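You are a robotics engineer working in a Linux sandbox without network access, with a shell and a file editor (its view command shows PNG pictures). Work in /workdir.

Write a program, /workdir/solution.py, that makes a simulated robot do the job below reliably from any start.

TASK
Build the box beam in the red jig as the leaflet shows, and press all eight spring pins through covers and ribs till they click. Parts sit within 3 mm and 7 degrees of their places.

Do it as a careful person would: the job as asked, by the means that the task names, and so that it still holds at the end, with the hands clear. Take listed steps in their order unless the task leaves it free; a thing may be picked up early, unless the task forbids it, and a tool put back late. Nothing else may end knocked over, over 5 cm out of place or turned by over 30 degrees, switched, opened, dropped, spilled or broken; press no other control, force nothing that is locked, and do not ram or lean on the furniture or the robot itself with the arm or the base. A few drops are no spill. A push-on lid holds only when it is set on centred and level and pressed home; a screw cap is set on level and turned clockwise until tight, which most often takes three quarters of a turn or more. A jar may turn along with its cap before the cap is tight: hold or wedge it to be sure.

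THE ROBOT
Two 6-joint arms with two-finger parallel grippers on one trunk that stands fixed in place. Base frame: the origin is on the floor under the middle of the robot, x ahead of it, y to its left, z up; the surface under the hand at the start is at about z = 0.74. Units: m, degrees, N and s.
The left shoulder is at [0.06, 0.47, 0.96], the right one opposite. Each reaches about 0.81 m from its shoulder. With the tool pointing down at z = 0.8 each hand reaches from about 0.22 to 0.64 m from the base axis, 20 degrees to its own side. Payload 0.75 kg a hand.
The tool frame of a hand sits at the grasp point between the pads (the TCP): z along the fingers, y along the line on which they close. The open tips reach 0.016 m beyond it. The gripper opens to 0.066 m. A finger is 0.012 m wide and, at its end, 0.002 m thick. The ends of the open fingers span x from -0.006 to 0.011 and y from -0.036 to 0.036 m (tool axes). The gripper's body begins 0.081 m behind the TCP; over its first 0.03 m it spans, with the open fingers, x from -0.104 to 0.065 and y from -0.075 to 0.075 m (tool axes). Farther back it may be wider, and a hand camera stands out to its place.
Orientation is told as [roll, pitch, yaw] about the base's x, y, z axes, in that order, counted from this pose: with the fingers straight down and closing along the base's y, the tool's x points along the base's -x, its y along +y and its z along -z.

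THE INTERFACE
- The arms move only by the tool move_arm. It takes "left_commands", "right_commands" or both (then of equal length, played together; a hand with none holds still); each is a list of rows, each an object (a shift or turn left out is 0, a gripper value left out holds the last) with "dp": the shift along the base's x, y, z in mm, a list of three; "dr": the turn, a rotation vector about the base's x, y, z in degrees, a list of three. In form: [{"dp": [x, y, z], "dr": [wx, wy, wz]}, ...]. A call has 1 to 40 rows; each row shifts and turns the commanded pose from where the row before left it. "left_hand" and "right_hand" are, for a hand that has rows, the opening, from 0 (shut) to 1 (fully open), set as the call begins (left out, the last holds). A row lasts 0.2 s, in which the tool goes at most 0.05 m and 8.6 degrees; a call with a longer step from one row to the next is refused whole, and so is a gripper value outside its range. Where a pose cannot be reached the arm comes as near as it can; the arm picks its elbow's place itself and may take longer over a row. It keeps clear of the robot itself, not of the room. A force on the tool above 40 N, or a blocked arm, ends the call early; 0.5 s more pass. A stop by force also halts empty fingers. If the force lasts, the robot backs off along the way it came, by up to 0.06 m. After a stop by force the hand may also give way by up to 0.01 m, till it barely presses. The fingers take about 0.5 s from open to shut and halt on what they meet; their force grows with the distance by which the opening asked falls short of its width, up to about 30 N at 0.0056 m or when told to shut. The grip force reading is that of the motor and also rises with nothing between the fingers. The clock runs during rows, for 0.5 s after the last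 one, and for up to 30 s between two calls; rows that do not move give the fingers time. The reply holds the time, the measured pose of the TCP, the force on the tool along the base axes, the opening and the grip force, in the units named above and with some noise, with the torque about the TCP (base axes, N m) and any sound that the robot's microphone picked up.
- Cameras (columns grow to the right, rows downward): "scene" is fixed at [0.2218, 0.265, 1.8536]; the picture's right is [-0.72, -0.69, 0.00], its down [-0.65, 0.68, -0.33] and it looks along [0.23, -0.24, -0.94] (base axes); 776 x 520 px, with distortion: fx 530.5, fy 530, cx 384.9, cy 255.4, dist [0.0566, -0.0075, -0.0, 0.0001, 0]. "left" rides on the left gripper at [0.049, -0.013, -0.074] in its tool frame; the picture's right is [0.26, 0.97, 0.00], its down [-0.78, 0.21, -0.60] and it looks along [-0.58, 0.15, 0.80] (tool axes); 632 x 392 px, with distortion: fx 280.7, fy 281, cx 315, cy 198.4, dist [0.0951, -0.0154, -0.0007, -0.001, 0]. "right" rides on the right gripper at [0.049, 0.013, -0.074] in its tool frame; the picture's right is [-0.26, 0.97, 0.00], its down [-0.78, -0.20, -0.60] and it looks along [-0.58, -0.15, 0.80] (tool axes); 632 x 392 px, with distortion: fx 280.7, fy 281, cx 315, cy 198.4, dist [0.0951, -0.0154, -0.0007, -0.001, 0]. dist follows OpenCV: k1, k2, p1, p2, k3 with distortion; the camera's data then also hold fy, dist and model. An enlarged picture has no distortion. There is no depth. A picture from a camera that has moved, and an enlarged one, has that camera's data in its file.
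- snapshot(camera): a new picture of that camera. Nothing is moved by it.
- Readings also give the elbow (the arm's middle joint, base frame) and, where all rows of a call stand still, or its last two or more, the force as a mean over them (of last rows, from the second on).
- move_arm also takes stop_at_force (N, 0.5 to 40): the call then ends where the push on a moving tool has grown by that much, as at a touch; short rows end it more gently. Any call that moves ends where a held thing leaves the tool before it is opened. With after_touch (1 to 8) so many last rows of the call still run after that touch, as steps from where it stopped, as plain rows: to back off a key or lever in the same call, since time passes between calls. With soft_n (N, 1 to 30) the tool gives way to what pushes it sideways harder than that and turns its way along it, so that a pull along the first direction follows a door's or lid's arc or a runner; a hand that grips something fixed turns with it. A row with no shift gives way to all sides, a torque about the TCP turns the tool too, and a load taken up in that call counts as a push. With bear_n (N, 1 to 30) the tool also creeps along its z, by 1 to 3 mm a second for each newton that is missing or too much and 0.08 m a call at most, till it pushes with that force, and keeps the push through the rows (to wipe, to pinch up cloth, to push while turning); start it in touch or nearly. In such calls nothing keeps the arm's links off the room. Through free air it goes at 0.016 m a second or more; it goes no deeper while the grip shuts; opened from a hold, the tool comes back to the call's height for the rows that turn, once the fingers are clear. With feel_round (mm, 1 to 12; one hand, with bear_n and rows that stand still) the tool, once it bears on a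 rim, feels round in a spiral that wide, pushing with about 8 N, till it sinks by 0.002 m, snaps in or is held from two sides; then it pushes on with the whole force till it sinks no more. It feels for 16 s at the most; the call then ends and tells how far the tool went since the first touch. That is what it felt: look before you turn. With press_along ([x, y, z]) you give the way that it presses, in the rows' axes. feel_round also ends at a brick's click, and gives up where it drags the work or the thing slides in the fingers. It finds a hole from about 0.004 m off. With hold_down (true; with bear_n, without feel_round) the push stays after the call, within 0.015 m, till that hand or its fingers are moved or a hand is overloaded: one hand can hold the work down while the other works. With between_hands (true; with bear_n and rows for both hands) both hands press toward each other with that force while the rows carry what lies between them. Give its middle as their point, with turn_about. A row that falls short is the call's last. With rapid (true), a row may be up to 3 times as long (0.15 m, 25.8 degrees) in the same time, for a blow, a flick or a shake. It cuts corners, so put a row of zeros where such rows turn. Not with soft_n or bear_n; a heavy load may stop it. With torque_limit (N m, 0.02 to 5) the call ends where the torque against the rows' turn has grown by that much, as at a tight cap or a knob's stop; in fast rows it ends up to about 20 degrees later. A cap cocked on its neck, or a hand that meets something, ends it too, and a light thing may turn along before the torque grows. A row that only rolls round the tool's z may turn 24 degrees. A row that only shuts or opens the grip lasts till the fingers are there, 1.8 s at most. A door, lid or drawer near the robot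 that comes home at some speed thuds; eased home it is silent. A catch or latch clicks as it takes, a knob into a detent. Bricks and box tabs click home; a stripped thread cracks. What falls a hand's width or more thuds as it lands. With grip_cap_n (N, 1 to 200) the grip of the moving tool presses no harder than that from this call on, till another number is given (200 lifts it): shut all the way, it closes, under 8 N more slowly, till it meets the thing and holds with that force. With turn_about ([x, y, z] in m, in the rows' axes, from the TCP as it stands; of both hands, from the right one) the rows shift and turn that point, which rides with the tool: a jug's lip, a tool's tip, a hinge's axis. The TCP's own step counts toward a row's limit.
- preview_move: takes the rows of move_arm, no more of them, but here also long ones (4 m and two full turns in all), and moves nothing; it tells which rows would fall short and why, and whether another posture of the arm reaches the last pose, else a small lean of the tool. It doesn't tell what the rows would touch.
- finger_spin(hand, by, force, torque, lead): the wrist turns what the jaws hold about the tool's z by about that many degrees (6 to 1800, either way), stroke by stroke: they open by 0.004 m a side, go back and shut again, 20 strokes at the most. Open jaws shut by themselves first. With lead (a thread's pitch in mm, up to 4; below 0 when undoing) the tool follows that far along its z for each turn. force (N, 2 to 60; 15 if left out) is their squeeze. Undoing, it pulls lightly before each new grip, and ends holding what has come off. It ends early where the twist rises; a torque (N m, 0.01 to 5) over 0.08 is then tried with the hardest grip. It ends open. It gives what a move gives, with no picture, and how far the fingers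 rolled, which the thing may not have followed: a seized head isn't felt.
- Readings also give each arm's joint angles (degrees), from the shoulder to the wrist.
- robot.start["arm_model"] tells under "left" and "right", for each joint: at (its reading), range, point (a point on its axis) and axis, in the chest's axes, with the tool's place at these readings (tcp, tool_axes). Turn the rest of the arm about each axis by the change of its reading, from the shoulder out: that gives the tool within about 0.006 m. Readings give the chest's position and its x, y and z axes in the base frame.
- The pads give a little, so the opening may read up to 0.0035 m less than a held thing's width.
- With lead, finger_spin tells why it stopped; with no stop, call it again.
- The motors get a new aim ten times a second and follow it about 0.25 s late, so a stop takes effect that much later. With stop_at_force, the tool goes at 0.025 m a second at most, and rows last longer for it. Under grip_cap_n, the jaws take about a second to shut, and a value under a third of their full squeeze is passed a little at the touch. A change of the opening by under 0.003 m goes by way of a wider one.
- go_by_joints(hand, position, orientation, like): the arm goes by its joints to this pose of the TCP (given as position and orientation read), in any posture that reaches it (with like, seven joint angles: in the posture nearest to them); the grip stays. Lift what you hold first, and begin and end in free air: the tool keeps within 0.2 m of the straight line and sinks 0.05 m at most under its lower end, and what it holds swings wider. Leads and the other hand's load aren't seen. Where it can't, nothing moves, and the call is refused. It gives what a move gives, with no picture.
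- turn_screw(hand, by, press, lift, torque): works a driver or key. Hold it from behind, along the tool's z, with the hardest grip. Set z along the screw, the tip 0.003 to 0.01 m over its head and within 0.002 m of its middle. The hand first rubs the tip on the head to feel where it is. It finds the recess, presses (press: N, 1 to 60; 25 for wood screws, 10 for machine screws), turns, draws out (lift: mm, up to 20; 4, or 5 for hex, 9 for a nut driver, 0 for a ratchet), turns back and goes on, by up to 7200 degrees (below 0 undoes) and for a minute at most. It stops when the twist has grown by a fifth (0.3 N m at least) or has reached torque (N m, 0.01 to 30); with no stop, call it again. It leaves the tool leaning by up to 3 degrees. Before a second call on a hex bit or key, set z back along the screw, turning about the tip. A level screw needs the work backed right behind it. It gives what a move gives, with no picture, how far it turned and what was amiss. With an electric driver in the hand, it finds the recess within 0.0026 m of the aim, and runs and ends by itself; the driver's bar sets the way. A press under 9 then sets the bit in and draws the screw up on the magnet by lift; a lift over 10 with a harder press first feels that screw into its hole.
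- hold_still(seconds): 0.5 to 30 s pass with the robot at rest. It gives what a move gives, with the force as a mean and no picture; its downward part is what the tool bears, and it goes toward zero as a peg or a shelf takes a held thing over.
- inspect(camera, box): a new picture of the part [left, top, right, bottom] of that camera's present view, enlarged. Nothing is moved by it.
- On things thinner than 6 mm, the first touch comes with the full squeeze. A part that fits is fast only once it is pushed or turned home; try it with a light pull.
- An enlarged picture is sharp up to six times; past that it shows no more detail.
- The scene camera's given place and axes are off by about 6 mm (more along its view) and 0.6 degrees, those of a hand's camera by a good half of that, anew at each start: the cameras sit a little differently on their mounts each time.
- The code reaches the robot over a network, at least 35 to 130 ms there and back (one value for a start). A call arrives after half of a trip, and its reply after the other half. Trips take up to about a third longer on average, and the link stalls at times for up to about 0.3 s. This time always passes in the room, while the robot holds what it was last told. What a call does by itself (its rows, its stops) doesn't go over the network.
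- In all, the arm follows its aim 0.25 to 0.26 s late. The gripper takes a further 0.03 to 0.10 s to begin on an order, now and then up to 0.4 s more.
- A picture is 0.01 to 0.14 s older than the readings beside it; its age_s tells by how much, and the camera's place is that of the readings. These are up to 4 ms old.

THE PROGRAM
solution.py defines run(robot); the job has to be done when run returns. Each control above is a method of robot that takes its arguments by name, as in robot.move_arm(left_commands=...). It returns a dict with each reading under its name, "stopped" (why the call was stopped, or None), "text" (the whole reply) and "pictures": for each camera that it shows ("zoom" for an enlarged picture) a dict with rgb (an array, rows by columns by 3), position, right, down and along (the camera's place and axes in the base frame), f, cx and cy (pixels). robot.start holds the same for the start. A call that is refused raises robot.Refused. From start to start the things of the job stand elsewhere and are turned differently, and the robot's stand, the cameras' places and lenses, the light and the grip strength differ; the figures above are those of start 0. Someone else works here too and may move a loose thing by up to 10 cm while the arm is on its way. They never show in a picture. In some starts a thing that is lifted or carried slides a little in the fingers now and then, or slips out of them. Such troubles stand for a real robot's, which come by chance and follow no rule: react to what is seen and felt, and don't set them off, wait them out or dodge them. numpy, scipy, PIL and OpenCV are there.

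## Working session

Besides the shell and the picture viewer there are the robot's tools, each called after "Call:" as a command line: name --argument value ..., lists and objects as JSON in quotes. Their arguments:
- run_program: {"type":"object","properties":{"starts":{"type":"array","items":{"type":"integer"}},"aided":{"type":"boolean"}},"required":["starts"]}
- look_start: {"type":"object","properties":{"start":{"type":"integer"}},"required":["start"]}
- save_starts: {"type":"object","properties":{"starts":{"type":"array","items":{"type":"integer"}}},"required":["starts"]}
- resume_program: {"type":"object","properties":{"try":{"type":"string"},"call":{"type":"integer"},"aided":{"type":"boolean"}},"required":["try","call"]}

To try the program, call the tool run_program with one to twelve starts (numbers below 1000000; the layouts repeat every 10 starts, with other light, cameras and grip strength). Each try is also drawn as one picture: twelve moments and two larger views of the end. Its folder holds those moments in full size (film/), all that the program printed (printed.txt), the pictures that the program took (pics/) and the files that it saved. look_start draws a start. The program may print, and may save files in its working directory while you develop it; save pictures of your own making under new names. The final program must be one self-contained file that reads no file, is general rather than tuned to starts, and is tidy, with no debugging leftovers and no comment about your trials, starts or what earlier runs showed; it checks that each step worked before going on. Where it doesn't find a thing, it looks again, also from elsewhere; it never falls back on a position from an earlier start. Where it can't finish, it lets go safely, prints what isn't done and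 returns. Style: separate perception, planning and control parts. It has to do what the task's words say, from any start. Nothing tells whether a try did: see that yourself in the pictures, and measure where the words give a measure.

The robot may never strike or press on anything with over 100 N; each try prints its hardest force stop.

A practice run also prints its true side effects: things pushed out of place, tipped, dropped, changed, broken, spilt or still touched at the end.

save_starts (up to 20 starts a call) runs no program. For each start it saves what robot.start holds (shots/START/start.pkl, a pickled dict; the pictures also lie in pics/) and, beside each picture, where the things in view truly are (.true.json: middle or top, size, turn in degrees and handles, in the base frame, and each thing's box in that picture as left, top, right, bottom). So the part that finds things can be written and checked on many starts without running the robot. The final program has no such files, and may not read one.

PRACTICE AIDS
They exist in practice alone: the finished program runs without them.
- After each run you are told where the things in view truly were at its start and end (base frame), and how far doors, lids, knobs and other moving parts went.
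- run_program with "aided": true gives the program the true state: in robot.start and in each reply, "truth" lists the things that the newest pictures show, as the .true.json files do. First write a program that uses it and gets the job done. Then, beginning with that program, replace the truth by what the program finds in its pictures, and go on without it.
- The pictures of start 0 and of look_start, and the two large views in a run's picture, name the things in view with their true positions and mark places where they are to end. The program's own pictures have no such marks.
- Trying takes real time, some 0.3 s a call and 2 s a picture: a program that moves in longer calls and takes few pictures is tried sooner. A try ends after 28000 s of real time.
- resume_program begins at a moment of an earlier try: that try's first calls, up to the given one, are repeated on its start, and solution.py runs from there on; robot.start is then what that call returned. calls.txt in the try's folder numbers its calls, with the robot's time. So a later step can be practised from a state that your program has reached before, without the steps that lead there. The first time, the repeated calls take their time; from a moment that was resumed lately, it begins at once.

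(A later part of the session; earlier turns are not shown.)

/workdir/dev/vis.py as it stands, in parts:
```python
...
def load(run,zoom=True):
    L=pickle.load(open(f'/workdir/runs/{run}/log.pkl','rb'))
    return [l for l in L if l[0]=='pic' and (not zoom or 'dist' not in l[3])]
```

```bash
cd /workdir && cat src/c2_survey.py; sed -n 1,149p src/c1_fitting.py
```

```text
def top_view(views, low, high, grain):
    """Pictures from one viewpoint, joined into one that looks straight down on a patch of the table."""
    eye = views[0].camera[:3, 3]
    size = np.ceil((np.asarray(high) - low) / grain).astype(int)
    picture = {"f": (eye[2] - TABLE) / grain, "cx": (eye[0] - low[0]) / grain, "cy": (high[1] - eye[1]) / grain,
               "rgb": np.zeros((size[1], size[0], 3), np.uint8)}
    top = View(picture, pose(eye, np.diag([1.0, -1.0, -1.0])))
    top.seen = np.zeros(size[::-1], bool)
    for view in views:
        warp = view.lens() @ view.camera[:3, :3].T @ top.camera[:3, :3] @ np.linalg.inv(top.lens())
        inside = np.pad(np.ones(view.size[::-1] - 6, np.uint8), 3)
        part, inside = (cv2.warpPerspective(image, warp, size, flags=way | cv2.WARP_INVERSE_MAP)
                        for image, way in ((view.rgb, cv2.INTER_CUBIC), (inside, cv2.INTER_NEAREST)))
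        top.rgb[inside > 0] = part[inside > 0]
        top.seen |= inside > 0
    return top


def from_above(view, place, reach):
    """A hand's picture as a top view of the table round a place, without the fingers."""
    top = top_view([view], place[:2] - reach, place[:2] + reach, 0.8)
    top.screens = view.screens
    top.seen &= cv2.dilate(silhouette(top, *view.screens[0]), np.ones((15, 15))) == 0
    return top


def colour_masks(view):
    """Where the picture has each of the things' colours, once the table's colour is taken as grey."""
    rgb = cv2.GaussianBlur(view.rgb, (0, 0), 1.0).astype(np.float32)
    samples = rgb[::8, ::8][view.seen[::8, ::8]]
    dull = samples[(np.ptp(samples, axis=1) < 0.3 * samples.max(1)) & (samples.max(1) > 60)]
    table = np.median(dull if len(dull) > 50 else samples, axis=0)
    balanced = rgb * np.sqrt(table.mean() / table).astype(np.float32)
    hue, saturation, value = cv2.split(cv2.cvtColor(balanced, cv2.COLOR_RGB2HSV))
    value /= table.mean()
    masks = {
        "red": ((hue < 12) | (hue > 345)) & (saturation > 0.45) & (value > 0.5),
        "orange": (hue > 13) & (hue < 36) & (saturation > 0.5) & (value > 0.3),
        "gold": (hue > 38) & (hue < 70) & (saturation > np.where(value > 1.4, 0.08, 0.22)) & (value > 0.3),
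        "blue": (hue > 200) & (hue < 235) & (saturation > 0.33) & (value > 0.4),
        "white": (saturation < 0.2) & (value > 1.3),
    }
    ground = cv2.resize(cv2.medianBlur(cv2.resize((value * 80).clip(0, 255).astype(np.uint8), None, fx=0.06, fy=0.06), 21),
                        view.size) / np.float32(80)
    marked = (np.abs(value - ground) > 0.2) & (saturation < 0.3)
    masks["plain"] = cv2.morphologyEx(marked.astype(np.uint8), cv2.MORPH_CLOSE, np.ones((9, 9))) > 0
    masks["dark"] = (value < 0.82 * ground) & (saturation < 0.4)
    return {name: mask & view.seen for name, mask in masks.items()}


def silhouette(view, shape, at, size=None, origin=0, shrink=1):
    image = np.zeros(view.size[::-1] if size is None else size[::-1], np.uint8)
    for solid in shape.solids:
        corners = (view.project(carry(at, solid)) - origin) / shrink
        cv2.fillConvexPoly(image, cv2.convexHull(np.rint(8 * corners).clip(-1e6, 1e6).astype(np.int32)), 1, shift=3)
    return image


def outline_matches(view, mask, kind, pixel, reach, rests):
    """Resting poses near a pixel whose silhouettes cover the mask best, as (overlap, pose), the best first."""
    place = view.on_level(pixel, TABLE + 8) - 8 * Z
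    scale = view.f / np.linalg.norm(place - view.camera[:3, 3])
    radius = max(np.linalg.norm(carry(rest, kind.shape.corners()), axis=1).max() for rest in rests) * scale * 1.3
    shrink = max(1.0, radius / 50)
    half, spare = int(radius / shrink) + 4, int(reach * scale / shrink) + 1
    origin = view.project(place) - half * shrink
    warp = np.c_[shrink * np.eye(2), origin - spare * shrink]
    patch = cv2.warpAffine(mask.astype(np.uint8), warp, (2 * (half + spare),) * 2,
                           flags=cv2.INTER_NEAREST | cv2.WARP_INVERSE_MAP).astype(np.float32)
    matches = []
    for rest in rests:
        upright = len(kind.twins) > 1 and abs(rest[2, 2]) > 0.99
        for yaw in range(0, 180 if upright else 360, 6 if radius > 100 * scale else 12):
            at = level_pose(place, yaw) @ rest
            inside = silhouette(view, kind.shape, at, (2 * half, 2 * half), origin, shrink).astype(np.float32)
            rim = cv2.dilate(inside, np.ones((7, 7))) - inside
            _, overlap, _, best = cv2.minMaxLoc(cv2.matchTemplate(patch, inside - 0.7 * rim, cv2.TM_CCORR))
            moved = view.on_level(view.project(place) + (np.array(best) - spare) * shrink, TABLE)
            matches.append((overlap / max(inside.sum(), 1), shifted(at, moved - place)))
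    return sorted(matches, key=lambda match: -match[0])


def ground_under(points, things):
    """The height of the table, or of what stands on it, at these points. Each thing is a (shape, pose)."""
    return np.max([np.full(len(points), TABLE)] + [shape.heights(at, points[:, :2]) for shape, at in things], axis=0)


def buried(kind, at, things):
    """How deep a thing in this pose would stick in the table or in the things on it; its very rim doesn't count."""
    corners, middle = carry(at, kind.shape.corners()), kind.middle(at)
    inward = (middle - corners) * [1, 1, 0]
    corners += 2.5 * inward / np.maximum(np.linalg.norm(inward, axis=1, keepdims=True), 2.5)
    return (ground_under(corners, [(shape, there) for shape, there in things if shape is not RACK.shape]) - corners[:, 2]).max()


def lay_pin(eye, at, things):
    """A pin seen in this pose from the eye, as it would lie on the table and on the jig or the beam under it."""
    along = np.array([0, 4, 9, PIN_SHOULDER, 18, 24, 30, 35.4, PIN_COLLAR, PIN_LENGTH]) - 25
    radii = np.array([0.7, 2.1, 2.1, 6, 6, 6, 6, 7, 7, 3.5])
    middle, heading, slopes = carry(at, 25 * Z), unit(at[:3, 2] * [1, 1, 0]), np.radians(np.arange(-30, 31, 1.5))[:, None]
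    for _ in range(2):
        ground = ground_under(middle + along[:, None] * heading, things)
        ground = np.where(ground > ground.min() + 13, ground.min(), ground)
        heights = (ground + radii * np.cos(slopes) - along * np.sin(slopes)).max(1)
        middle = middle + (eye - middle) * (heights.min() - middle[2]) / (eye[2] - middle[2])
    axis = heading * np.cos(slopes[heights.argmin()]) + Z * np.sin(slopes[heights.argmin()])
    level = np.cross(Z, heading)
    return pose(middle - 25 * axis, np.c_[np.cross(level, axis), level, axis])


def resting_doubt(kind, at, shift, yaw):
    """Doubt about a thing on the table. A pin may lean on something, so its height and slope are less sure."""
    if kind is not PIN:
        return doubt((shift, shift, 1.0), (0.5, 0.5, yaw))
    leaning = abs(PIN.middle(at)[2] - TABLE - 6.3) > 1.2
    return doubt((shift, shift, 1 + 2 * leaning), (2 + 6 * leaning, 2 + 6 * leaning, yaw), lever=-22 * at[:3, 2])


def resting_guesses(view, mask, kind, pixel, reach, rests, most):
    """Some distinct ones of the resting poses whose silhouettes match, as (overlap, pose)."""
    guesses = []
    for overlap, guess in outline_matches(view, mask, kind, pixel, reach, rests):
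        if overlap < 0.2 or len(guesses) >= most:
            break
        if all(np.linalg.norm(gap(guess, other)[3:]) > 25 for _, other in guesses):
            guesses.append((overlap, guess))
            if kind is PIN:
                guesses.append((overlap, guess @ pose((0, 0, 51), turn(180 * X))))
    return guesses


def likeliest_blob(view, mask, kind, rests):
    """The patch of the mask whose size is most like the thing's: its pixels, middle and radius (mm); None if all are small."""
    middle = view.on_level(view.size / 2, TABLE)
    area = silhouette(view, kind.shape, pose(middle) @ rests[0]).sum()
    _, labels, stats, centres = cv2.connectedComponentsWithStats(mask.astype(np.uint8))
    sizes = stats[1:, cv2.CC_STAT_AREA] / area
    if not (sizes > 0.15).any():
        return None
    blob = 1 + np.argmin(np.where(sizes > 0.15, np.abs(np.log(sizes)), np.inf))
    return labels == blob, centres[blob], min(stats[blob, 2:4].max() * np.linalg.norm(middle - view.camera[:3, 3]) / view.f / 2, 150)


def colour_guesses(view, mask, kind):
    blob = likeliest_blob(view, mask, kind, kind.rests)
    return [guess for _, guess in resting_guesses(view, mask, kind, *blob[1:], kind.rests, 8)] if blob else []


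def best_resting_fit(view, mask, kind, pixel, reach, rests, screens):
    """The best fit of a thing that rests near a pixel, trying the poses whose silhouettes match; None if none does."""
    fits = []
    for overlap, guess in resting_guesses(view, mask, kind, pixel, reach, rests, 2 + 2 * (len(rests) > 1)):
        guess = lay_pin(view.camera[:3, 3], guess, screens) if kind is PIN else guess
        part = view.round_about(kind.shape, guess, 25)
        fits.append(fit_shape([part], kind.shape, guess, resting_doubt(kind, guess, 4, 7), screens, 3))
        fits[-1].merit += 0.25 * overlap
    return max(fits, key=lambda fit: fit.merit, default=None)


def resting_fit(view, kind, guess, screens):
    """The fit of a thing that rests about as in this pose. From afar, a pin or a rib may have been seen the wrong way round."""
    guesses = kind.flips(guess) if kind is RIB else [guess]
    if kind is PIN:
        guesses.append(lay_pin(view.camera[:3, 3], guess @ pose((0, 0, 51), turn(180 * X)), screens))
    fits = [fit_shape([view], kind.shape, guess, resting_doubt(kind, guess, 4, 7), screens) for guess in guesses]
    return max(fits, key=lambda fit: fit.merit + 0.04 * (kind is RIB and fit is fits[0]))


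def leaning_fit(view, kind, guess, screens):
    """The fit of a thing that is seen about as in this pose, but may lean on others or lie on top of them."""
    sight = unit(view.camera[:3, 3] - kind.middle(guess))
    rise = next((rise for rise in range(0, 70, 2) if buried(kind, shifted(guess, rise * sight), screens) < 1.5), 0)
    depth = np.outer(*[np.r_[sight, 0, 0, 0] * (4 + 0.3 * rise)] * 2)
    leaning = doubt(4, 14, lever=guess[:3, 3] - kind.middle(guess)) + depth
    fits = [fit_shape([view.round_about(kind.shape, guess, 60)], kind.shape, shifted(guess, share * rise * sight), spread, screens)
            for share, spread in ((0.6, leaning), (1, resting_doubt(kind, guess, 6, 7)))]
    for fit in fits:
        fit.merit -= np.clip(buried(kind, fit.at, screens) - 3, 0, 6) / 40
    return max(fits, key=lambda fit: fit.merit)


def find_resting(view, mask, kind, rests=None, screens=()):
    """All things of a kind that rest on the table where the mask shows their colour, as fits, the best first."""
    rests, mask, fits = rests or kind.rests, mask.copy(), []
    for _ in range(3 * kind.count + 8):
        blob = likeliest_blob(view, mask, kind, rests)
        if blob is None:
            break
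        spent, fit = blob[0], best_resting_fit(view, mask, kind, *blob[1:], rests, screens)
        if fit and fit.support > 0.3:
            fits.append(fit)
            covered = cv2.dilate(silhouette(view, kind.shape, fit.at), np.ones((7, 7))) > 0
            spent = covered if (covered & spent).sum() > 0.04 * covered.sum() else spent
        mask &= ~spent
    fits.sort(key=lambda fit: -fit.merit)
    return [fit for k, fit in enumerate(fits) if not any(kind.overlap(fit.at, other.at) for other in fits[:k])]


def find_leaflet(view, masks):
    _, labels, stats, _ = cv2.connectedComponentsWithStats(masks["white"].astype(np.uint8))
    for blob in 1 + np.argsort(-stats[1:, cv2.CC_STAT_AREA])[:3]:
        places = view.on_level(np.argwhere(labels == blob)[::5, ::-1], TABLE)
        foot = places[places[:, 0] < places[:, 0].min() + 70]
        if np.ptp(foot[:, 1]) > 300 and foot[:, 0].min() > 500:
            guess = pose((foot[:, 0].min() + 10, (foot[:, 1].min() + foot[:, 1].max()) / 2, TABLE))
            return fit_shape([view], LEAFLET.shape, guess, doubt((12, 15, 1), (0.5, 2, 5))).at
    return None


def find_table_edge(view):
    """The x of the table's near edge in a top view: the farthest line that runs along most of the picture."""
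    across = cv2.dilate(np.abs(view.slopes()[0]).max(2), np.ones((1, 13), np.uint8))
    rows = view.size[1]
    strength = np.percentile(across[rows // 5:-rows // 5], 30, axis=0)
    places = view.on_level(np.c_[np.arange(view.size[0]), np.full(view.size[0], rows / 2)], TABLE)[:, 0]
    return max(places[(strength > 0.9) & (places < 380)], default=290.0)

# ======================================================================================
# PERCEPTION: pictures, and shapes fitted to their edges
# ======================================================================================


class View:
    """A picture without distortion, with its camera's pose (x right, y down, z along the view)."""

    DIRECTIONS = 8

    def __init__(self, picture, camera=None):
        self.f, self.middle = picture["f"], np.array([picture["cx"], picture["cy"]])
        self.rgb = picture["rgb"]
        if "dist" in picture:
            lens = np.array([[self.f, 0, picture["cx"]], [0, picture["fy"], picture["cy"]], [0, 0, 1]])
            plain = np.array([[self.f, 0, picture["cx"]], [0, self.f, picture["cy"]], [0, 0, 1]])
            maps = cv2.initUndistortRectifyMap(lens, np.array(picture["dist"]), None, plain,
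                                               self.rgb.shape[1::-1], cv2.CV_32FC1)
            self.rgb = cv2.remap(self.rgb, *maps, cv2.INTER_LINEAR, borderMode=cv2.BORDER_REPLICATE)
        self.size = np.array(self.rgb.shape[1::-1])
        self.camera = told_camera(picture) if camera is None else camera
        self.screens, self.seen = [], np.ones(self.size[::-1], bool)
        self._slopes, self._maps = None, {}

    def lens(self):
        return np.array([[self.f, 0, self.middle[0]], [0, self.f, self.middle[1]], [0, 0, 1]])

    def round_about(self, shape, at, margin):
        """The part of the picture that shows a shape, with a margin in pixels."""
        pixels = self.project(carry(at, shape.corners()))
        low = np.clip(pixels.min(0) - margin, 0, self.size - 32).astype(int)
        high = np.clip(pixels.max(0) + margin, low + 32, self.size).astype(int)
        part = View({"f": self.f, "cx": self.middle[0] - low[0], "cy": self.middle[1] - low[1],
                     "rgb": self.rgb[low[1]:high[1], low[0]:high[0]]}, self.camera)
        part.screens = self.screens
        return part

    def box_round(self, shape, at, zoom):
        """The box of an enlarged picture that has a shape in its middle."""
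        pixels = self.project(carry(at, shape.corners())).clip(0, self.size)
        size = self.size * np.clip(((np.ptp(pixels, axis=0) + 30) / self.size).max(), 1 / zoom, 1)
        corner = np.clip((pixels.min(0) + pixels.max(0) - size) / 2, 0, self.size - size)
        return np.r_[corner, corner + size].astype(int).tolist()

    def project(self, points):
        local = carry(inverse(self.camera), points)
        return self.middle + self.f * local[..., :2] / np.maximum(local[..., 2:], 1.0)

    def shows(self, pixels, border=3):
        return ((pixels > border) & (pixels < self.size - 1 - border)).all(-1)

    def on_level(self, pixels, height):
        """Where the rays of these pixels meet a level plane."""
        flat = (np.asarray(pixels, float) - self.middle) / self.f
        rays = np.concatenate([flat, np.ones_like(flat[..., :1])], -1) @ self.camera[:3, :3].T
        return self.camera[:3, 3] + rays * (height - self.camera[2, 3]) / np.minimum(rays[..., 2:], -1e-3)

    def hidden(self, points, screens, margin):
        """Which points lie behind one of the screens, each a (shape, pose)."""
        out = np.zeros(len(points), bool)
        for shape, at in screens:
            back = inverse(at)
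            rest = np.flatnonzero(~out)
            out[rest] = shape.hides(carry(back, points[rest]), carry(back, self.camera[:3, 3]), margin)
        return out

    def slopes(self):
        """Slopes of the colours' logarithms along columns and rows, in units of the picture's grain."""
        if self._slopes is None:
            level = cv2.GaussianBlur(np.log(self.rgb.astype(np.float32) + 30), (0, 0), 0.8)
            pair = [cv2.Sobel(level, -1, 1, 0) / 8, cv2.Sobel(level, -1, 0, 1) / 8]
            grain = np.median(np.sqrt((pair[0][::3, ::3] ** 2 + pair[1][::3, ::3] ** 2).sum(-1)))
            self._slopes = [s / max(4 * float(grain), 0.02) for s in pair]
        return self._slopes

    def edge_maps(self, shrink):
        """For each direction, how much of an edge lies near each cell of shrink x shrink pixels."""
        if shrink not in self._maps:
            gx, gy = self.slopes()
            xx, xy, yy = (cv2.transform(a, np.ones((1, 3), np.float32)) for a in (gx * gx, gx * gy, gy * gy))
            strength = np.sqrt(xx + yy)
            strength = np.maximum(strength - 0.3, 0) / (strength + 1)
            bins = np.rint(np.arctan2(2 * xy, xx - yy) / (2 * np.pi) * self.DIRECTIONS).astype(int) % self.DIRECTIONS
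            cell = np.ones((shrink, shrink), np.uint8)
            maps = [cv2.dilate(strength * (bins == k), cell)[shrink // 2::shrink, shrink // 2::shrink]
                    for k in range(self.DIRECTIONS)]
            maps = [np.maximum(maps[k], 0.6 * np.maximum(maps[k - 1], maps[(k + 1) % self.DIRECTIONS]))
                    for k in range(self.DIRECTIONS)]
            self._maps[shrink] = np.array([cv2.GaussianBlur(np.pad(m, 1), (0, 0), 0.7) for m in maps])
        return self._maps[shrink]


def told_camera(picture):
    axes = np.column_stack([picture["right"], picture["down"], picture["along"]])
    return pose(1000 * np.asarray(picture["position"]), Rotation.from_matrix(axes).as_matrix())


class Trace:
    """Points on those edges of a shape that one view sees when the shape has about the given pose."""

    def __init__(self, view, shape, at, screens=(), count=350):
        self.view = view
        edges = shape.edges_from(carry(inverse(at), view.camera[:3, 3]))
        ends = carry(at, edges)
        depth = np.maximum(((ends - view.camera[:3, 3]) @ view.camera[:3, 2]).mean(1), 30)
        pixels = view.project(ends)
        length = np.minimum(np.linalg.norm(pixels[:, 1] - pixels[:, 0], axis=1),
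                            np.linalg.norm(edges[:, 1] - edges[:, 0], axis=1) * view.f / depth * 1.5)
        spacing = np.clip(length.sum() / (4 * count), 3.0, 9.0)
        many = np.where(length > 0.8, np.ceil(length / spacing), 0).astype(int)
        edge = np.repeat(np.arange(len(edges)), many)
        part = (np.arange(len(edge)) - np.repeat(np.cumsum(many) - many, many) + 0.5) / many[edge]
        along = edges[edge, 1] - edges[edge, 0]
        points = edges[edge, 0] + part[:, None] * along
        world = carry(at, points)
        keep = np.flatnonzero(view.shows(view.project(world)) & ((world - view.camera[:3, 3]) @ view.camera[:3, 2] > 20))
        keep = keep[~view.hidden(world[keep], view.screens, 1.0)]
        keep = keep[~view.hidden(world[keep], [(shape, at)], -0.12)]
        keep = keep[~view.hidden(world[keep], screens, -0.12)]
        self.points, self.along = points[keep], along[keep] / np.linalg.norm(along[keep], axis=1, keepdims=True)
        self.weight = (length / np.maximum(many, 1) / spacing)[edge[keep]]
        self.weight /= np.maximum(self._overlaps(at, spacing) @ self.weight, 1)

    def _overlaps(self, at, spacing):
        """How far each two points stand for the same piece of line in the picture."""
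        pixels, normal = (a.astype(np.float32) for a in self.linearise(at)[:2])
        across, along = (np.abs(way @ pixels.T - (way * pixels).sum(1)[:, None]) for way in (normal, normal[:, ::-1] * [1, -1]))
        return np.maximum(1 - along / spacing, 0) * (across < 1.5) * (np.abs(normal @ normal.T) > 0.9)

    def linearise(self, at):
        """Pixels, edge normals, and the pixels' change with a nudge of the pose."""
        camera = self.view.camera
        arm = self.points @ at[:3, :3].T
        local = (arm + at[:3, 3] - camera[:3, 3]) @ camera[:3, :3]
        flat = local[:, :2] / local[:, 2:]
        by_shift = (camera[:3, :2].T[None] - flat[:, :, None] * camera[:3, 2]) * (self.view.f / local[:, 2, None, None])
        by_turn = np.cross(arm[:, None], by_shift) * (np.pi / 180)
        tangent = np.einsum("nij,nj->ni", by_shift, self.along @ at[:3, :3].T)
        normal = tangent[:, ::-1] * [1, -1] / np.maximum(np.linalg.norm(tangent, axis=1, keepdims=True), 1e-9)
        return self.view.middle + self.view.f * flat, normal, np.concatenate([by_shift, by_turn], 2)

    def match(self, pixels, normal, reach):
        """For each point the offset along its normal to the likeliest edge within reach, and its strength."""
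        half = int(np.ceil(2 * reach)) + 1
        offsets = np.arange(-half, half + 1, dtype=np.float32)
        probes = (pixels[:, None] + offsets[:, None] * normal[:, None]).astype(np.float32)
        gx, gy = (cv2.remap(s, probes, None, cv2.INTER_LINEAR) for s in self.view.slopes())
        nx, ny = (normal[:, k, None, None].astype(np.float32) for k in (0, 1))
```

```bash
cd /workdir && cat src/d_kinematics.py; sed -n 40,212p src/a_geometry.py; ls shots/0 shots/0/pics; python3 -c "
import json,glob
for k in range(10):
    f=glob.glob('/workdir/shots/%d/pics/*scene*true.json'%k)[0]; t=json.load(open(f))
    t=t if isinstance(t,list) else list(t.values())[0]
    print(k,[(x['name'],x.get('centre') or x.get('top')) for x in t if 'rack' in x['name'] or 'channel' in x['name'] or 'jig' in x['name'] or 'table' in x['name']])
"
```

```text
# ======================================================================================
# PLANNING: the arms' kinematics
# ======================================================================================

USED_JOINTS = [0, 1, 3, 4, 5, 6]
SHOULDER_STRENGTH = 8.6  # N m: against more than this a shoulder may hold and sink, but not rise


def about_y(degrees):
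    c, s = np.cos(np.radians(degrees)), np.sin(np.radians(degrees))
    return np.array([[c, 0, s], [0, 1, 0], [-s, 0, c]])


def about_z(degrees):
    c, s = np.cos(np.radians(degrees)), np.sin(np.radians(degrees))
    return np.array([[c, -s, 0], [s, c, 0], [0, 0, 1]])


def read_pose(reply, side):
    rotation = Rotation.from_euler("xyz", reply[f"{side}_orientation"], degrees=True).as_matrix()
    return pose(1000 * np.array(reply[f"{side}_position"]), rotation @ POINTING_DOWN)


class Linkage:
    """An arm as its readings describe it: waist, shoulder, elbow and a wrist of three joints."""

    def __init__(self, model, chest):
        points = 1000 * (np.array(model["point"]) + chest)
        self.shoulder, self.sense = points[1], model["axis"][0][2]
        upper = points[3] - points[1]
        self.upper, self.fore = np.linalg.norm(upper), np.linalg.norm(points[5] - points[3])
        self.hand = np.linalg.norm(1000 * (np.array(model["tcp"]) + chest) - points[5])
        self.crook = np.degrees(np.arctan2(upper @ np.cross(model["axis"][1], Z), upper[2])) - model["at"][1]
        self.limits = np.array(model["range"])[USED_JOINTS] + np.outer([2, 0.4, 2, 2, 2, 2], [1, -1])
        self.limits[2, 0] = self.crook + 6

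    def chain(self, q):
        """The tool's pose, and a point on each joint's axis with that axis."""
        waist = about_z(self.sense * q[0])
        elbow = self.shoulder + self.upper * waist @ about_y(q[1] + self.crook)[:, 2]
        forearm = waist @ about_y(q[1] + q[2]) @ about_z(self.sense * q[3])
        wrist = elbow + self.fore * forearm[:, 2]
        tool = forearm @ about_y(q[4]) @ about_z(self.sense * q[5])
        points = np.array([self.shoulder, self.shoulder, elbow, wrist, wrist, wrist])
        axes = np.array([self.sense * Z, waist[:, 1], waist[:, 1],
                         self.sense * forearm[:, 2], forearm[:, 1], self.sense * tool[:, 2]])
        return pose(wrist + self.hand * tool[:, 2], tool), points, axes

    def tool(self, q):
        return self.chain(q)[0]

    def jacobian(self, q):
        """The tool's nudge for one degree of each joint."""
        tool, points, axes = self.chain(q)
        return np.vstack([np.cross(axes, tool[:3, 3] - points).T * (np.pi / 180), axes.T])

    def solve(self, tools):
        """Joint angles for tool poses, with the elbow up and the wrist bent down; out of reach, at full stretch."""
        reach = tools[..., :3, 3] - self.hand * tools[..., :3, 2] - self.shoulder
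        cosine = ((reach ** 2).sum(-1) - self.upper ** 2 - self.fore ** 2) / (2 * self.upper * self.fore)
        bend, bearing = np.arccos(np.clip(cosine, -1, 1)), np.arctan2(reach[..., 1], reach[..., 0])
        lean = (np.arctan2(np.hypot(reach[..., 0], reach[..., 1]), reach[..., 2])
                - np.arctan2(self.fore * np.sin(bend), self.upper + self.fore * np.cos(bend)))
        cb, sb, cp, sp = (f(a)[..., None] for a in (bearing, lean + bend) for f in (np.cos, np.sin))
        out = cb * tools[..., 0, :3] + sb * tools[..., 1, :3]
        across = cb * tools[..., 1, :3] - sb * tools[..., 0, :3]
        under, along = cp * out - sp * tools[..., 2, :3], sp * out + cp * tools[..., 2, :3]
        q = np.degrees(np.stack([self.sense * bearing, lean, bend, self.sense * np.arctan2(across[..., 2], under[..., 2]),
                                 np.arccos(np.clip(along[..., 2], -1, 1)),
                                 self.sense * np.arctan2(along[..., 1], -along[..., 0])], -1))
        return q + [0, -self.crook, self.crook, 0, 0, 0]

    def blend(self, q, tool):
        """Joint angles from their coarse readings and the finer reading of the tool's pose."""
        weights = 1 / np.array([0.1, 0.1, 0.1, 0.05, 0.05, 0.05])
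        rows = np.vstack([self.jacobian(q) * weights[:, None], np.eye(6) / 0.1])
        return q + np.linalg.lstsq(rows, np.r_[gap(self.tool(q), tool) * weights, np.zeros(6)], rcond=None)[0]

    def loads(self, q, payload):
        """Roughly the torque about each joint (N m) of the arm's own weight and of a payload (N)."""
        tool, points, axes = self.chain(q)
        lumps = [(5.1, points[2], 1), (3.2, points[3], 2), (4.5, (points[3] + tool[:3, 3]) / 2, 5),
                 (payload, carry(tool, 12 * Z), 5)]
        return sum(weight * (np.cross(at - points, -Z) * axes).sum(1) * (np.arange(6) <= last)
                   for weight, at, last in lumps) / 1000


class ArmModel:
    """An arm as it truly stands: its joints' zero points are off, and so is its camera's place beside the fingers."""

    ERRORS = [1.5, 1.0, 1.0, 3.0, 2.0, 3.0, 2.0, 2.0, 2.0, 0.4, 0.4, 0.4]

    def __init__(self, start, side):
        self.side = side
        self.linkage = Linkage(start["arm_model"][side], start["chest position"])
        self.told_fingers = inverse(told_camera(start["pictures"][side])) @ read_pose(start, side)
        self.fingers = self.told_fingers
        self.errors = np.zeros(12)

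    def tool(self, q, errors=None):
        errors = self.errors if errors is None else errors
        return self.linkage.tool(q + errors[:6]) @ nudged(np.eye(4), errors[6:])

    def camera(self, q, errors=None):
        return self.tool(q, errors) @ inverse(self.fingers)

    def joints(self, tools, near=None):
        q = self.linkage.solve(tools @ inverse(nudged(np.eye(4), self.errors[6:]))) - self.errors[:6]
        q[..., 5] = (q[..., 5] + 180) % 360 - 180
        if near is not None:
            q[..., 5] += 360 * np.round((near[5] - q[..., 5]) / 360)
        return q

    def outward(self, tool):
        return unit((tool[:3, 3] - self.linkage.hand * tool[:3, 2] - self.linkage.shoulder) * [1, 1, 0])

    def spare_shoulder(self, start, path, payload):
        """The path, bent outward wherever an overloaded shoulder would have to rise: there the elbow does the lifting."""
        spared = [start]
        for q in path:
            tool = self.tool(q)
            if self.linkage.loads(spared[-1], payload)[1] > SHOULDER_STRENGTH:
                while q[1] < spared[-1][1] - 0.1 and q[2] > self.linkage.crook + 15:
                    tool = shifted(tool, 0.5 * self.outward(tool))
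                    q = self.joints(tool, q)
            spared.append(q)
        return spared[1:]

    def strain(self, q):
        """A cost for postures near full stretch, near a straight wrist or near a joint's end; infinite past them."""
        bend, wrist = q[..., 2] - self.linkage.crook, q[..., 4]
        cost = (np.maximum(50 - bend, 0) / 18) ** 2 + (np.maximum(42 - wrist, 0) / 16) ** 2
        cost += (np.maximum(np.abs(q[..., 5]) - 155, 0) / 8) ** 2 + (np.maximum(np.abs(q[..., 3]) - 70, 0) / 30) ** 2
        room = np.minimum(q - self.linkage.limits[:, 0], self.linkage.limits[:, 1] - q)
        cost += np.maximum(4 - room[..., 1], 0) ** 2 / 6
        inside = (room > [2, 0.2, 2, 2, 2, 2]).all(-1)
        return np.where(inside & (bend > 17) & (wrist > 13) & (np.abs(q[..., 3]) < 120), cost, np.inf)


class Calibration:
    """Finds both arms' errors and the jig's pose from the hand cameras' sightings of the jig and of the fingers."""

    def __init__(self, models, jig):
        self.models, self.sightings, self.finger_fits = models, [], {model: [] for model in models}
        self.prior = np.r_[np.zeros(24), jig[:2, 3], yaw_of(jig)]
        self.prior_doubt = np.r_[ArmModel.ERRORS, ArmModel.ERRORS, 15, 15, 1.0]
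        self.terms, self.spread = self.prior.copy(), np.diag(self.prior_doubt ** 2)

    def jig(self, terms=None):
        x, y, yaw = (self.terms if terms is None else terms)[24:]
        return level_pose((x, y, TABLE), yaw)

    def _misfit(self, model, q, seen):
        """How far a pose seen from the camera is off the jig's, and how that changes with the terms."""
        first = 12 * self.models.index(model)

        def misfit(terms):
            return gap(self.jig(terms), model.camera(q, terms[first:first + 12]) @ seen)

        now = misfit(self.terms)
        return now, np.column_stack([(misfit(self.terms + step) - now) / 0.01 for step in 0.01 * np.eye(27)])

    def expected_doubt(self, model, q):
        change = self._misfit(model, q, inverse(model.camera(q)) @ self.jig())[1]
        return change @ self.spread @ change.T + doubt(1.0, 0.3)

    def see_fingers(self, model, fit):
        """Takes a fit of the fingers, made in the camera's own frame."""
        fits = self.finger_fits[model]
        fits.append(fit)
        weights = [np.linalg.inv(f.spread + doubt(0.1, 0.05)) for f in fits]
        pull = sum(weight @ gap(model.told_fingers, f.at) for weight, f in zip(weights, fits))
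        model.fingers = nudged(model.told_fingers, np.linalg.solve(sum(weights), pull))

    def see_jig(self, model, q, seen, spread):
        """Takes the jig's pose in the camera's frame, and solves for all terms anew; odd sightings count for less."""
        self.sightings.append((model, q, seen, np.linalg.inv(spread + doubt(0.35, 0.12))))
        for round_ in range(5):
            normal = np.diag(self.prior_doubt ** -2.0)
            pull = normal @ (self.prior - self.terms)
            for *sighting, weight in self.sightings:
                misfit, change = self._misfit(*sighting)
                weight = weight / (1 + (misfit @ weight @ misfit / 40) * (round_ > 1))
                normal += change.T @ weight @ change
                pull -= change.T @ weight @ misfit
            self.spread = np.linalg.inv(normal)
            self.terms = self.terms + self.spread @ pull
        for model, errors in zip(self.models, self.terms[:24].reshape(2, 12)):
            model.errors = errors
    out = np.eye(4)
    out[:3, 3] = place
    if rotation is not None:
        out[:3, :3] = rotation
    return out


def level_pose(place, yaw):
    return pose(place, turn(yaw * Z))


def inverse(a):
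    return pose(-a[:3, :3].T @ a[:3, 3], a[:3, :3].T)


def carry(a, points):
    return np.asarray(points, float) @ a[:3, :3].T + a[:3, 3]


def shifted(a, by):
    return pose(a[:3, 3] + by, a[:3, :3])


def nudged(a, step):
    """Pose a, shifted by step[:3] and turned about its own origin by step[3:], both in outer axes."""
    return pose(a[:3, 3] + step[:3], turn(step[3:]) @ a[:3, :3])


def gap(a, b):
    """The step that nudges pose a onto pose b."""
    return np.r_[b[:3, 3] - a[:3, 3], turn_of(b[:3, :3] @ a[:3, :3].T)]


def yaw_of(a):
    return np.degrees(np.arctan2(a[1, 0], a[0, 0]))


def angle_between(u, v):
    return np.degrees(np.arccos(np.clip(unit(u) @ unit(v), -1, 1)))


class Shape:
    """A rigid thing: the edges that a camera can see, and convex solids that hide and collide."""

    def __init__(self):
        self.edges = np.zeros((0, 2, 3))
        self.solids = []
        self._planes = self._ridges = None

    @staticmethod
    def lift(outline, axis, at):
        return np.insert(np.asarray(outline, float), axis, at, axis=1)

    def line(self, points, closed=False):
        points = np.asarray(points, float)
        pairs = np.stack([points, np.roll(points, -1, 0)], 1)
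        self.edges = np.concatenate([self.edges, pairs if closed else pairs[:-1]])

    def solid(self, outline, axis, low, high):
        self.solids.append(np.vstack([self.lift(outline, axis, low), self.lift(outline, axis, high)]))

    def prism(self, outline, axis, low, high, convex=True):
        """The outline, drawn in the two other axes, pulled along the given axis."""
        near, far = self.lift(outline, axis, low), self.lift(outline, axis, high)
        self.line(near, True)
        self.line(far, True)
        self.edges = np.concatenate([self.edges, np.stack([near, far], 1)])
        if convex:
            self.solid(outline, axis, low, high)

    def ring(self, middle, radius, axis, at):
        angles = np.arange(16) * np.pi / 8
        self.line(self.lift(np.asarray(middle) + radius * np.c_[np.cos(angles), np.sin(angles)], axis, at), True)

    def planes(self):
        """For each solid the planes of its faces, padded to one length: (solids, faces, 4)."""
        if self._planes is None:
            faces = [np.unique(ConvexHull(s).equations.round(5), axis=0) for s in self.solids]
            most = max(len(f) for f in faces)
            self._planes = np.array([np.vstack([f, f[:1].repeat(most - len(f), 0)]) for f in faces], np.float32)
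        return self._planes

    def corners(self):
        return np.vstack(self.solids)

    def ridges(self):
        """Points along the edges of the solids."""
        if self._ridges is None:
            points = []
            for solid in self.solids:
                hull = ConvexHull(solid)
                for face, others, plane in zip(hull.simplices, hull.neighbors, hull.equations):
                    for k in np.flatnonzero(hull.equations[others, :3] @ plane[:3] < 0.999):
                        a, b = solid[np.sort(np.delete(face, k))]
                        length = np.linalg.norm(b - a)
                        points.append(np.linspace(a, b, int(length / (2.5 if length < 190 else 6)) + 2))
            points = np.vstack(points)
            self._ridges = points[np.unique(np.rint(points / 1.2), axis=0, return_index=True)[1]]
        return self._ridges

    def edges_from(self, eye):
        return self.edges

    def heights(self, at, places):
        """How high the solids reach over places on the table, given the shape's pose."""
        planes = self.planes().astype(float)
        normals = planes[..., :3] @ at[:3, :3].T
        level = normals[..., :2] @ (places - at[:2, 3]).T + planes[..., 3:]
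        crossing = -level / np.where(np.abs(normals[..., 2:]) < 1e-4, 1e-4, normals[..., 2:])
        tops = np.where(normals[..., 2:] > -1e-4, crossing, np.inf).min(1)
        bottoms = np.where(normals[..., 2:] <= -1e-4, crossing, -np.inf).max(1)
        return np.where(tops > bottoms, tops + at[2, 3], TABLE).max(0)

    def hides(self, points, eye, margin):
        """Which points lie behind the solids, grown by margin, as seen from eye (all in own axes)."""
        planes = self.planes()
        at_point = planes[..., :3] @ points.T.astype(np.float32) + (planes[..., 3:] - np.float32(margin))
        at_eye = planes[..., :3] @ eye.astype(np.float32)[:, None] + (planes[..., 3:] - np.float32(margin))
        slope = at_point - at_eye
        crossing = at_point / np.where(np.abs(slope) < 1e-6, np.float32(-1e-6), slope)
        enter = np.where(slope >= 1e-6, crossing, 0).max(1)
        leave = np.where(slope < 1e-6, crossing, 1).min(1)
        return (np.maximum(enter, 0) < np.minimum(leave, 1)).any(0)


class TurnedShape(Shape):
    """A thing turned about its z axis from a profile of (height, radius); its outline moves with the eye."""

    def __init__(self, profile, rims):
        super().__init__()
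        self.profile = np.array(profile, float)
        angles = np.arange(12) * np.pi / 6
        circle = np.c_[np.cos(angles), np.sin(angles)]
        for low, high in zip(self.profile, self.profile[1:]):
            if high[0] > low[0]:
                self.solids.append(np.vstack([self.lift(circle * r, 2, z) for z, r in (low, high)]))
        for height, radius in self.profile[list(rims)]:
            self.ring((0, 0), radius, 2, height)

    def edges_from(self, eye):
        reach, bearing = np.hypot(eye[0], eye[1]), np.arctan2(eye[1], eye[0])
        sides = []
        for (z0, r0), (z1, r1) in zip(self.profile, self.profile[1:]):
            if z1 > z0:
                cosine = (r0 + (r1 - r0) / (z1 - z0) * (eye[2] - z0)) / max(reach, 1e-6)
                for sign in (1, -1):
                    a = bearing + sign * np.arccos(np.clip(cosine, -1, 1))
                    sides.append([[r0 * np.cos(a), r0 * np.sin(a), z0], [r1 * np.cos(a), r1 * np.sin(a), z1]])
        return np.concatenate([self.edges, sides])


def joined(parts):
    """One shape made of several, each a (shape, pose)."""
    whole = Shape()
    whole.edges = np.concatenate([carry(at, shape.edges) for shape, at in parts])
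    whole.solids = [carry(at, solid) for shape, at in parts for solid in shape.solids]
    return whole


def rectangle(u0, u1, v0, v1):
    return [(u0, v0), (u1, v0), (u1, v1), (u0, v1)]


def mirrored(half):
    """A whole outline from its half with positive first coordinates."""
    return list(half) + [(-u, v) for u, v in reversed(half)]


def box_shape(low, high):
    shape = Shape()
    shape.prism(rectangle(low[0], high[0], low[1], high[1]), 2, low[2], high[2])
    return shape

shots/0:
pics
start.pkl

shots/0/pics:
000_left.json
000_left.png
000_left.true.json
000_right.json
000_right.png
000_right.true.json
000_scene.json
000_scene.png
000_scene.true.jsonTraceback (most recent call last):
  File "<string>", line 6, in <module>
    print(k,[(x['name'],x.get('centre') or x.get('top')) for x in t if 'rack' in x['name'] or 'channel' in x['name'] or 'jig' in x['name'] or 'table' in x['name']])
                                                                  ^
TypeError: 'float' object is not iterable
```

```bash
cd /workdir && python3 -c "
import json,glob
for k in range(10):
    f=glob.glob('/workdir/shots/%d/pics/*scene*true.json'%k)[0]; t=json.load(open(f))
    if k==0: print(t.keys())
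    t=[v for v in t.values() if isinstance(v,list) and v and isinstance(v[0],dict)][0]
    print(k,[(x['name'],x.get('centre') or x.get('top')) for x in t if 'rack' in x['name'] or 'channel' in x['name'] or 'jig' in x['name'] or 'table' in x['name']])
"
```

```text
dict_keys(['time_s', 'things'])
0 [('notched channel', [0.418, 0.064, 0.763])]
1 [('notched channel', [0.409, 0.086, 0.763])]
2 [('notched channel', [0.361, 0.056, 0.763])]
3 [('notched channel', [0.371, 0.101, 0.763])]
4 [('notched channel', [0.363, -0.03, 0.763])]
5 [('notched channel', [0.378, -0.001, 0.763])]
6 [('notched channel', [0.421, 0.097, 0.763])]
7 [('notched channel', [0.375, -0.029, 0.763])]
8 [('notched channel', [0.386, 0.0, 0.763])]
9 [('notched channel', [0.43, 0.003, 0.763])]
```

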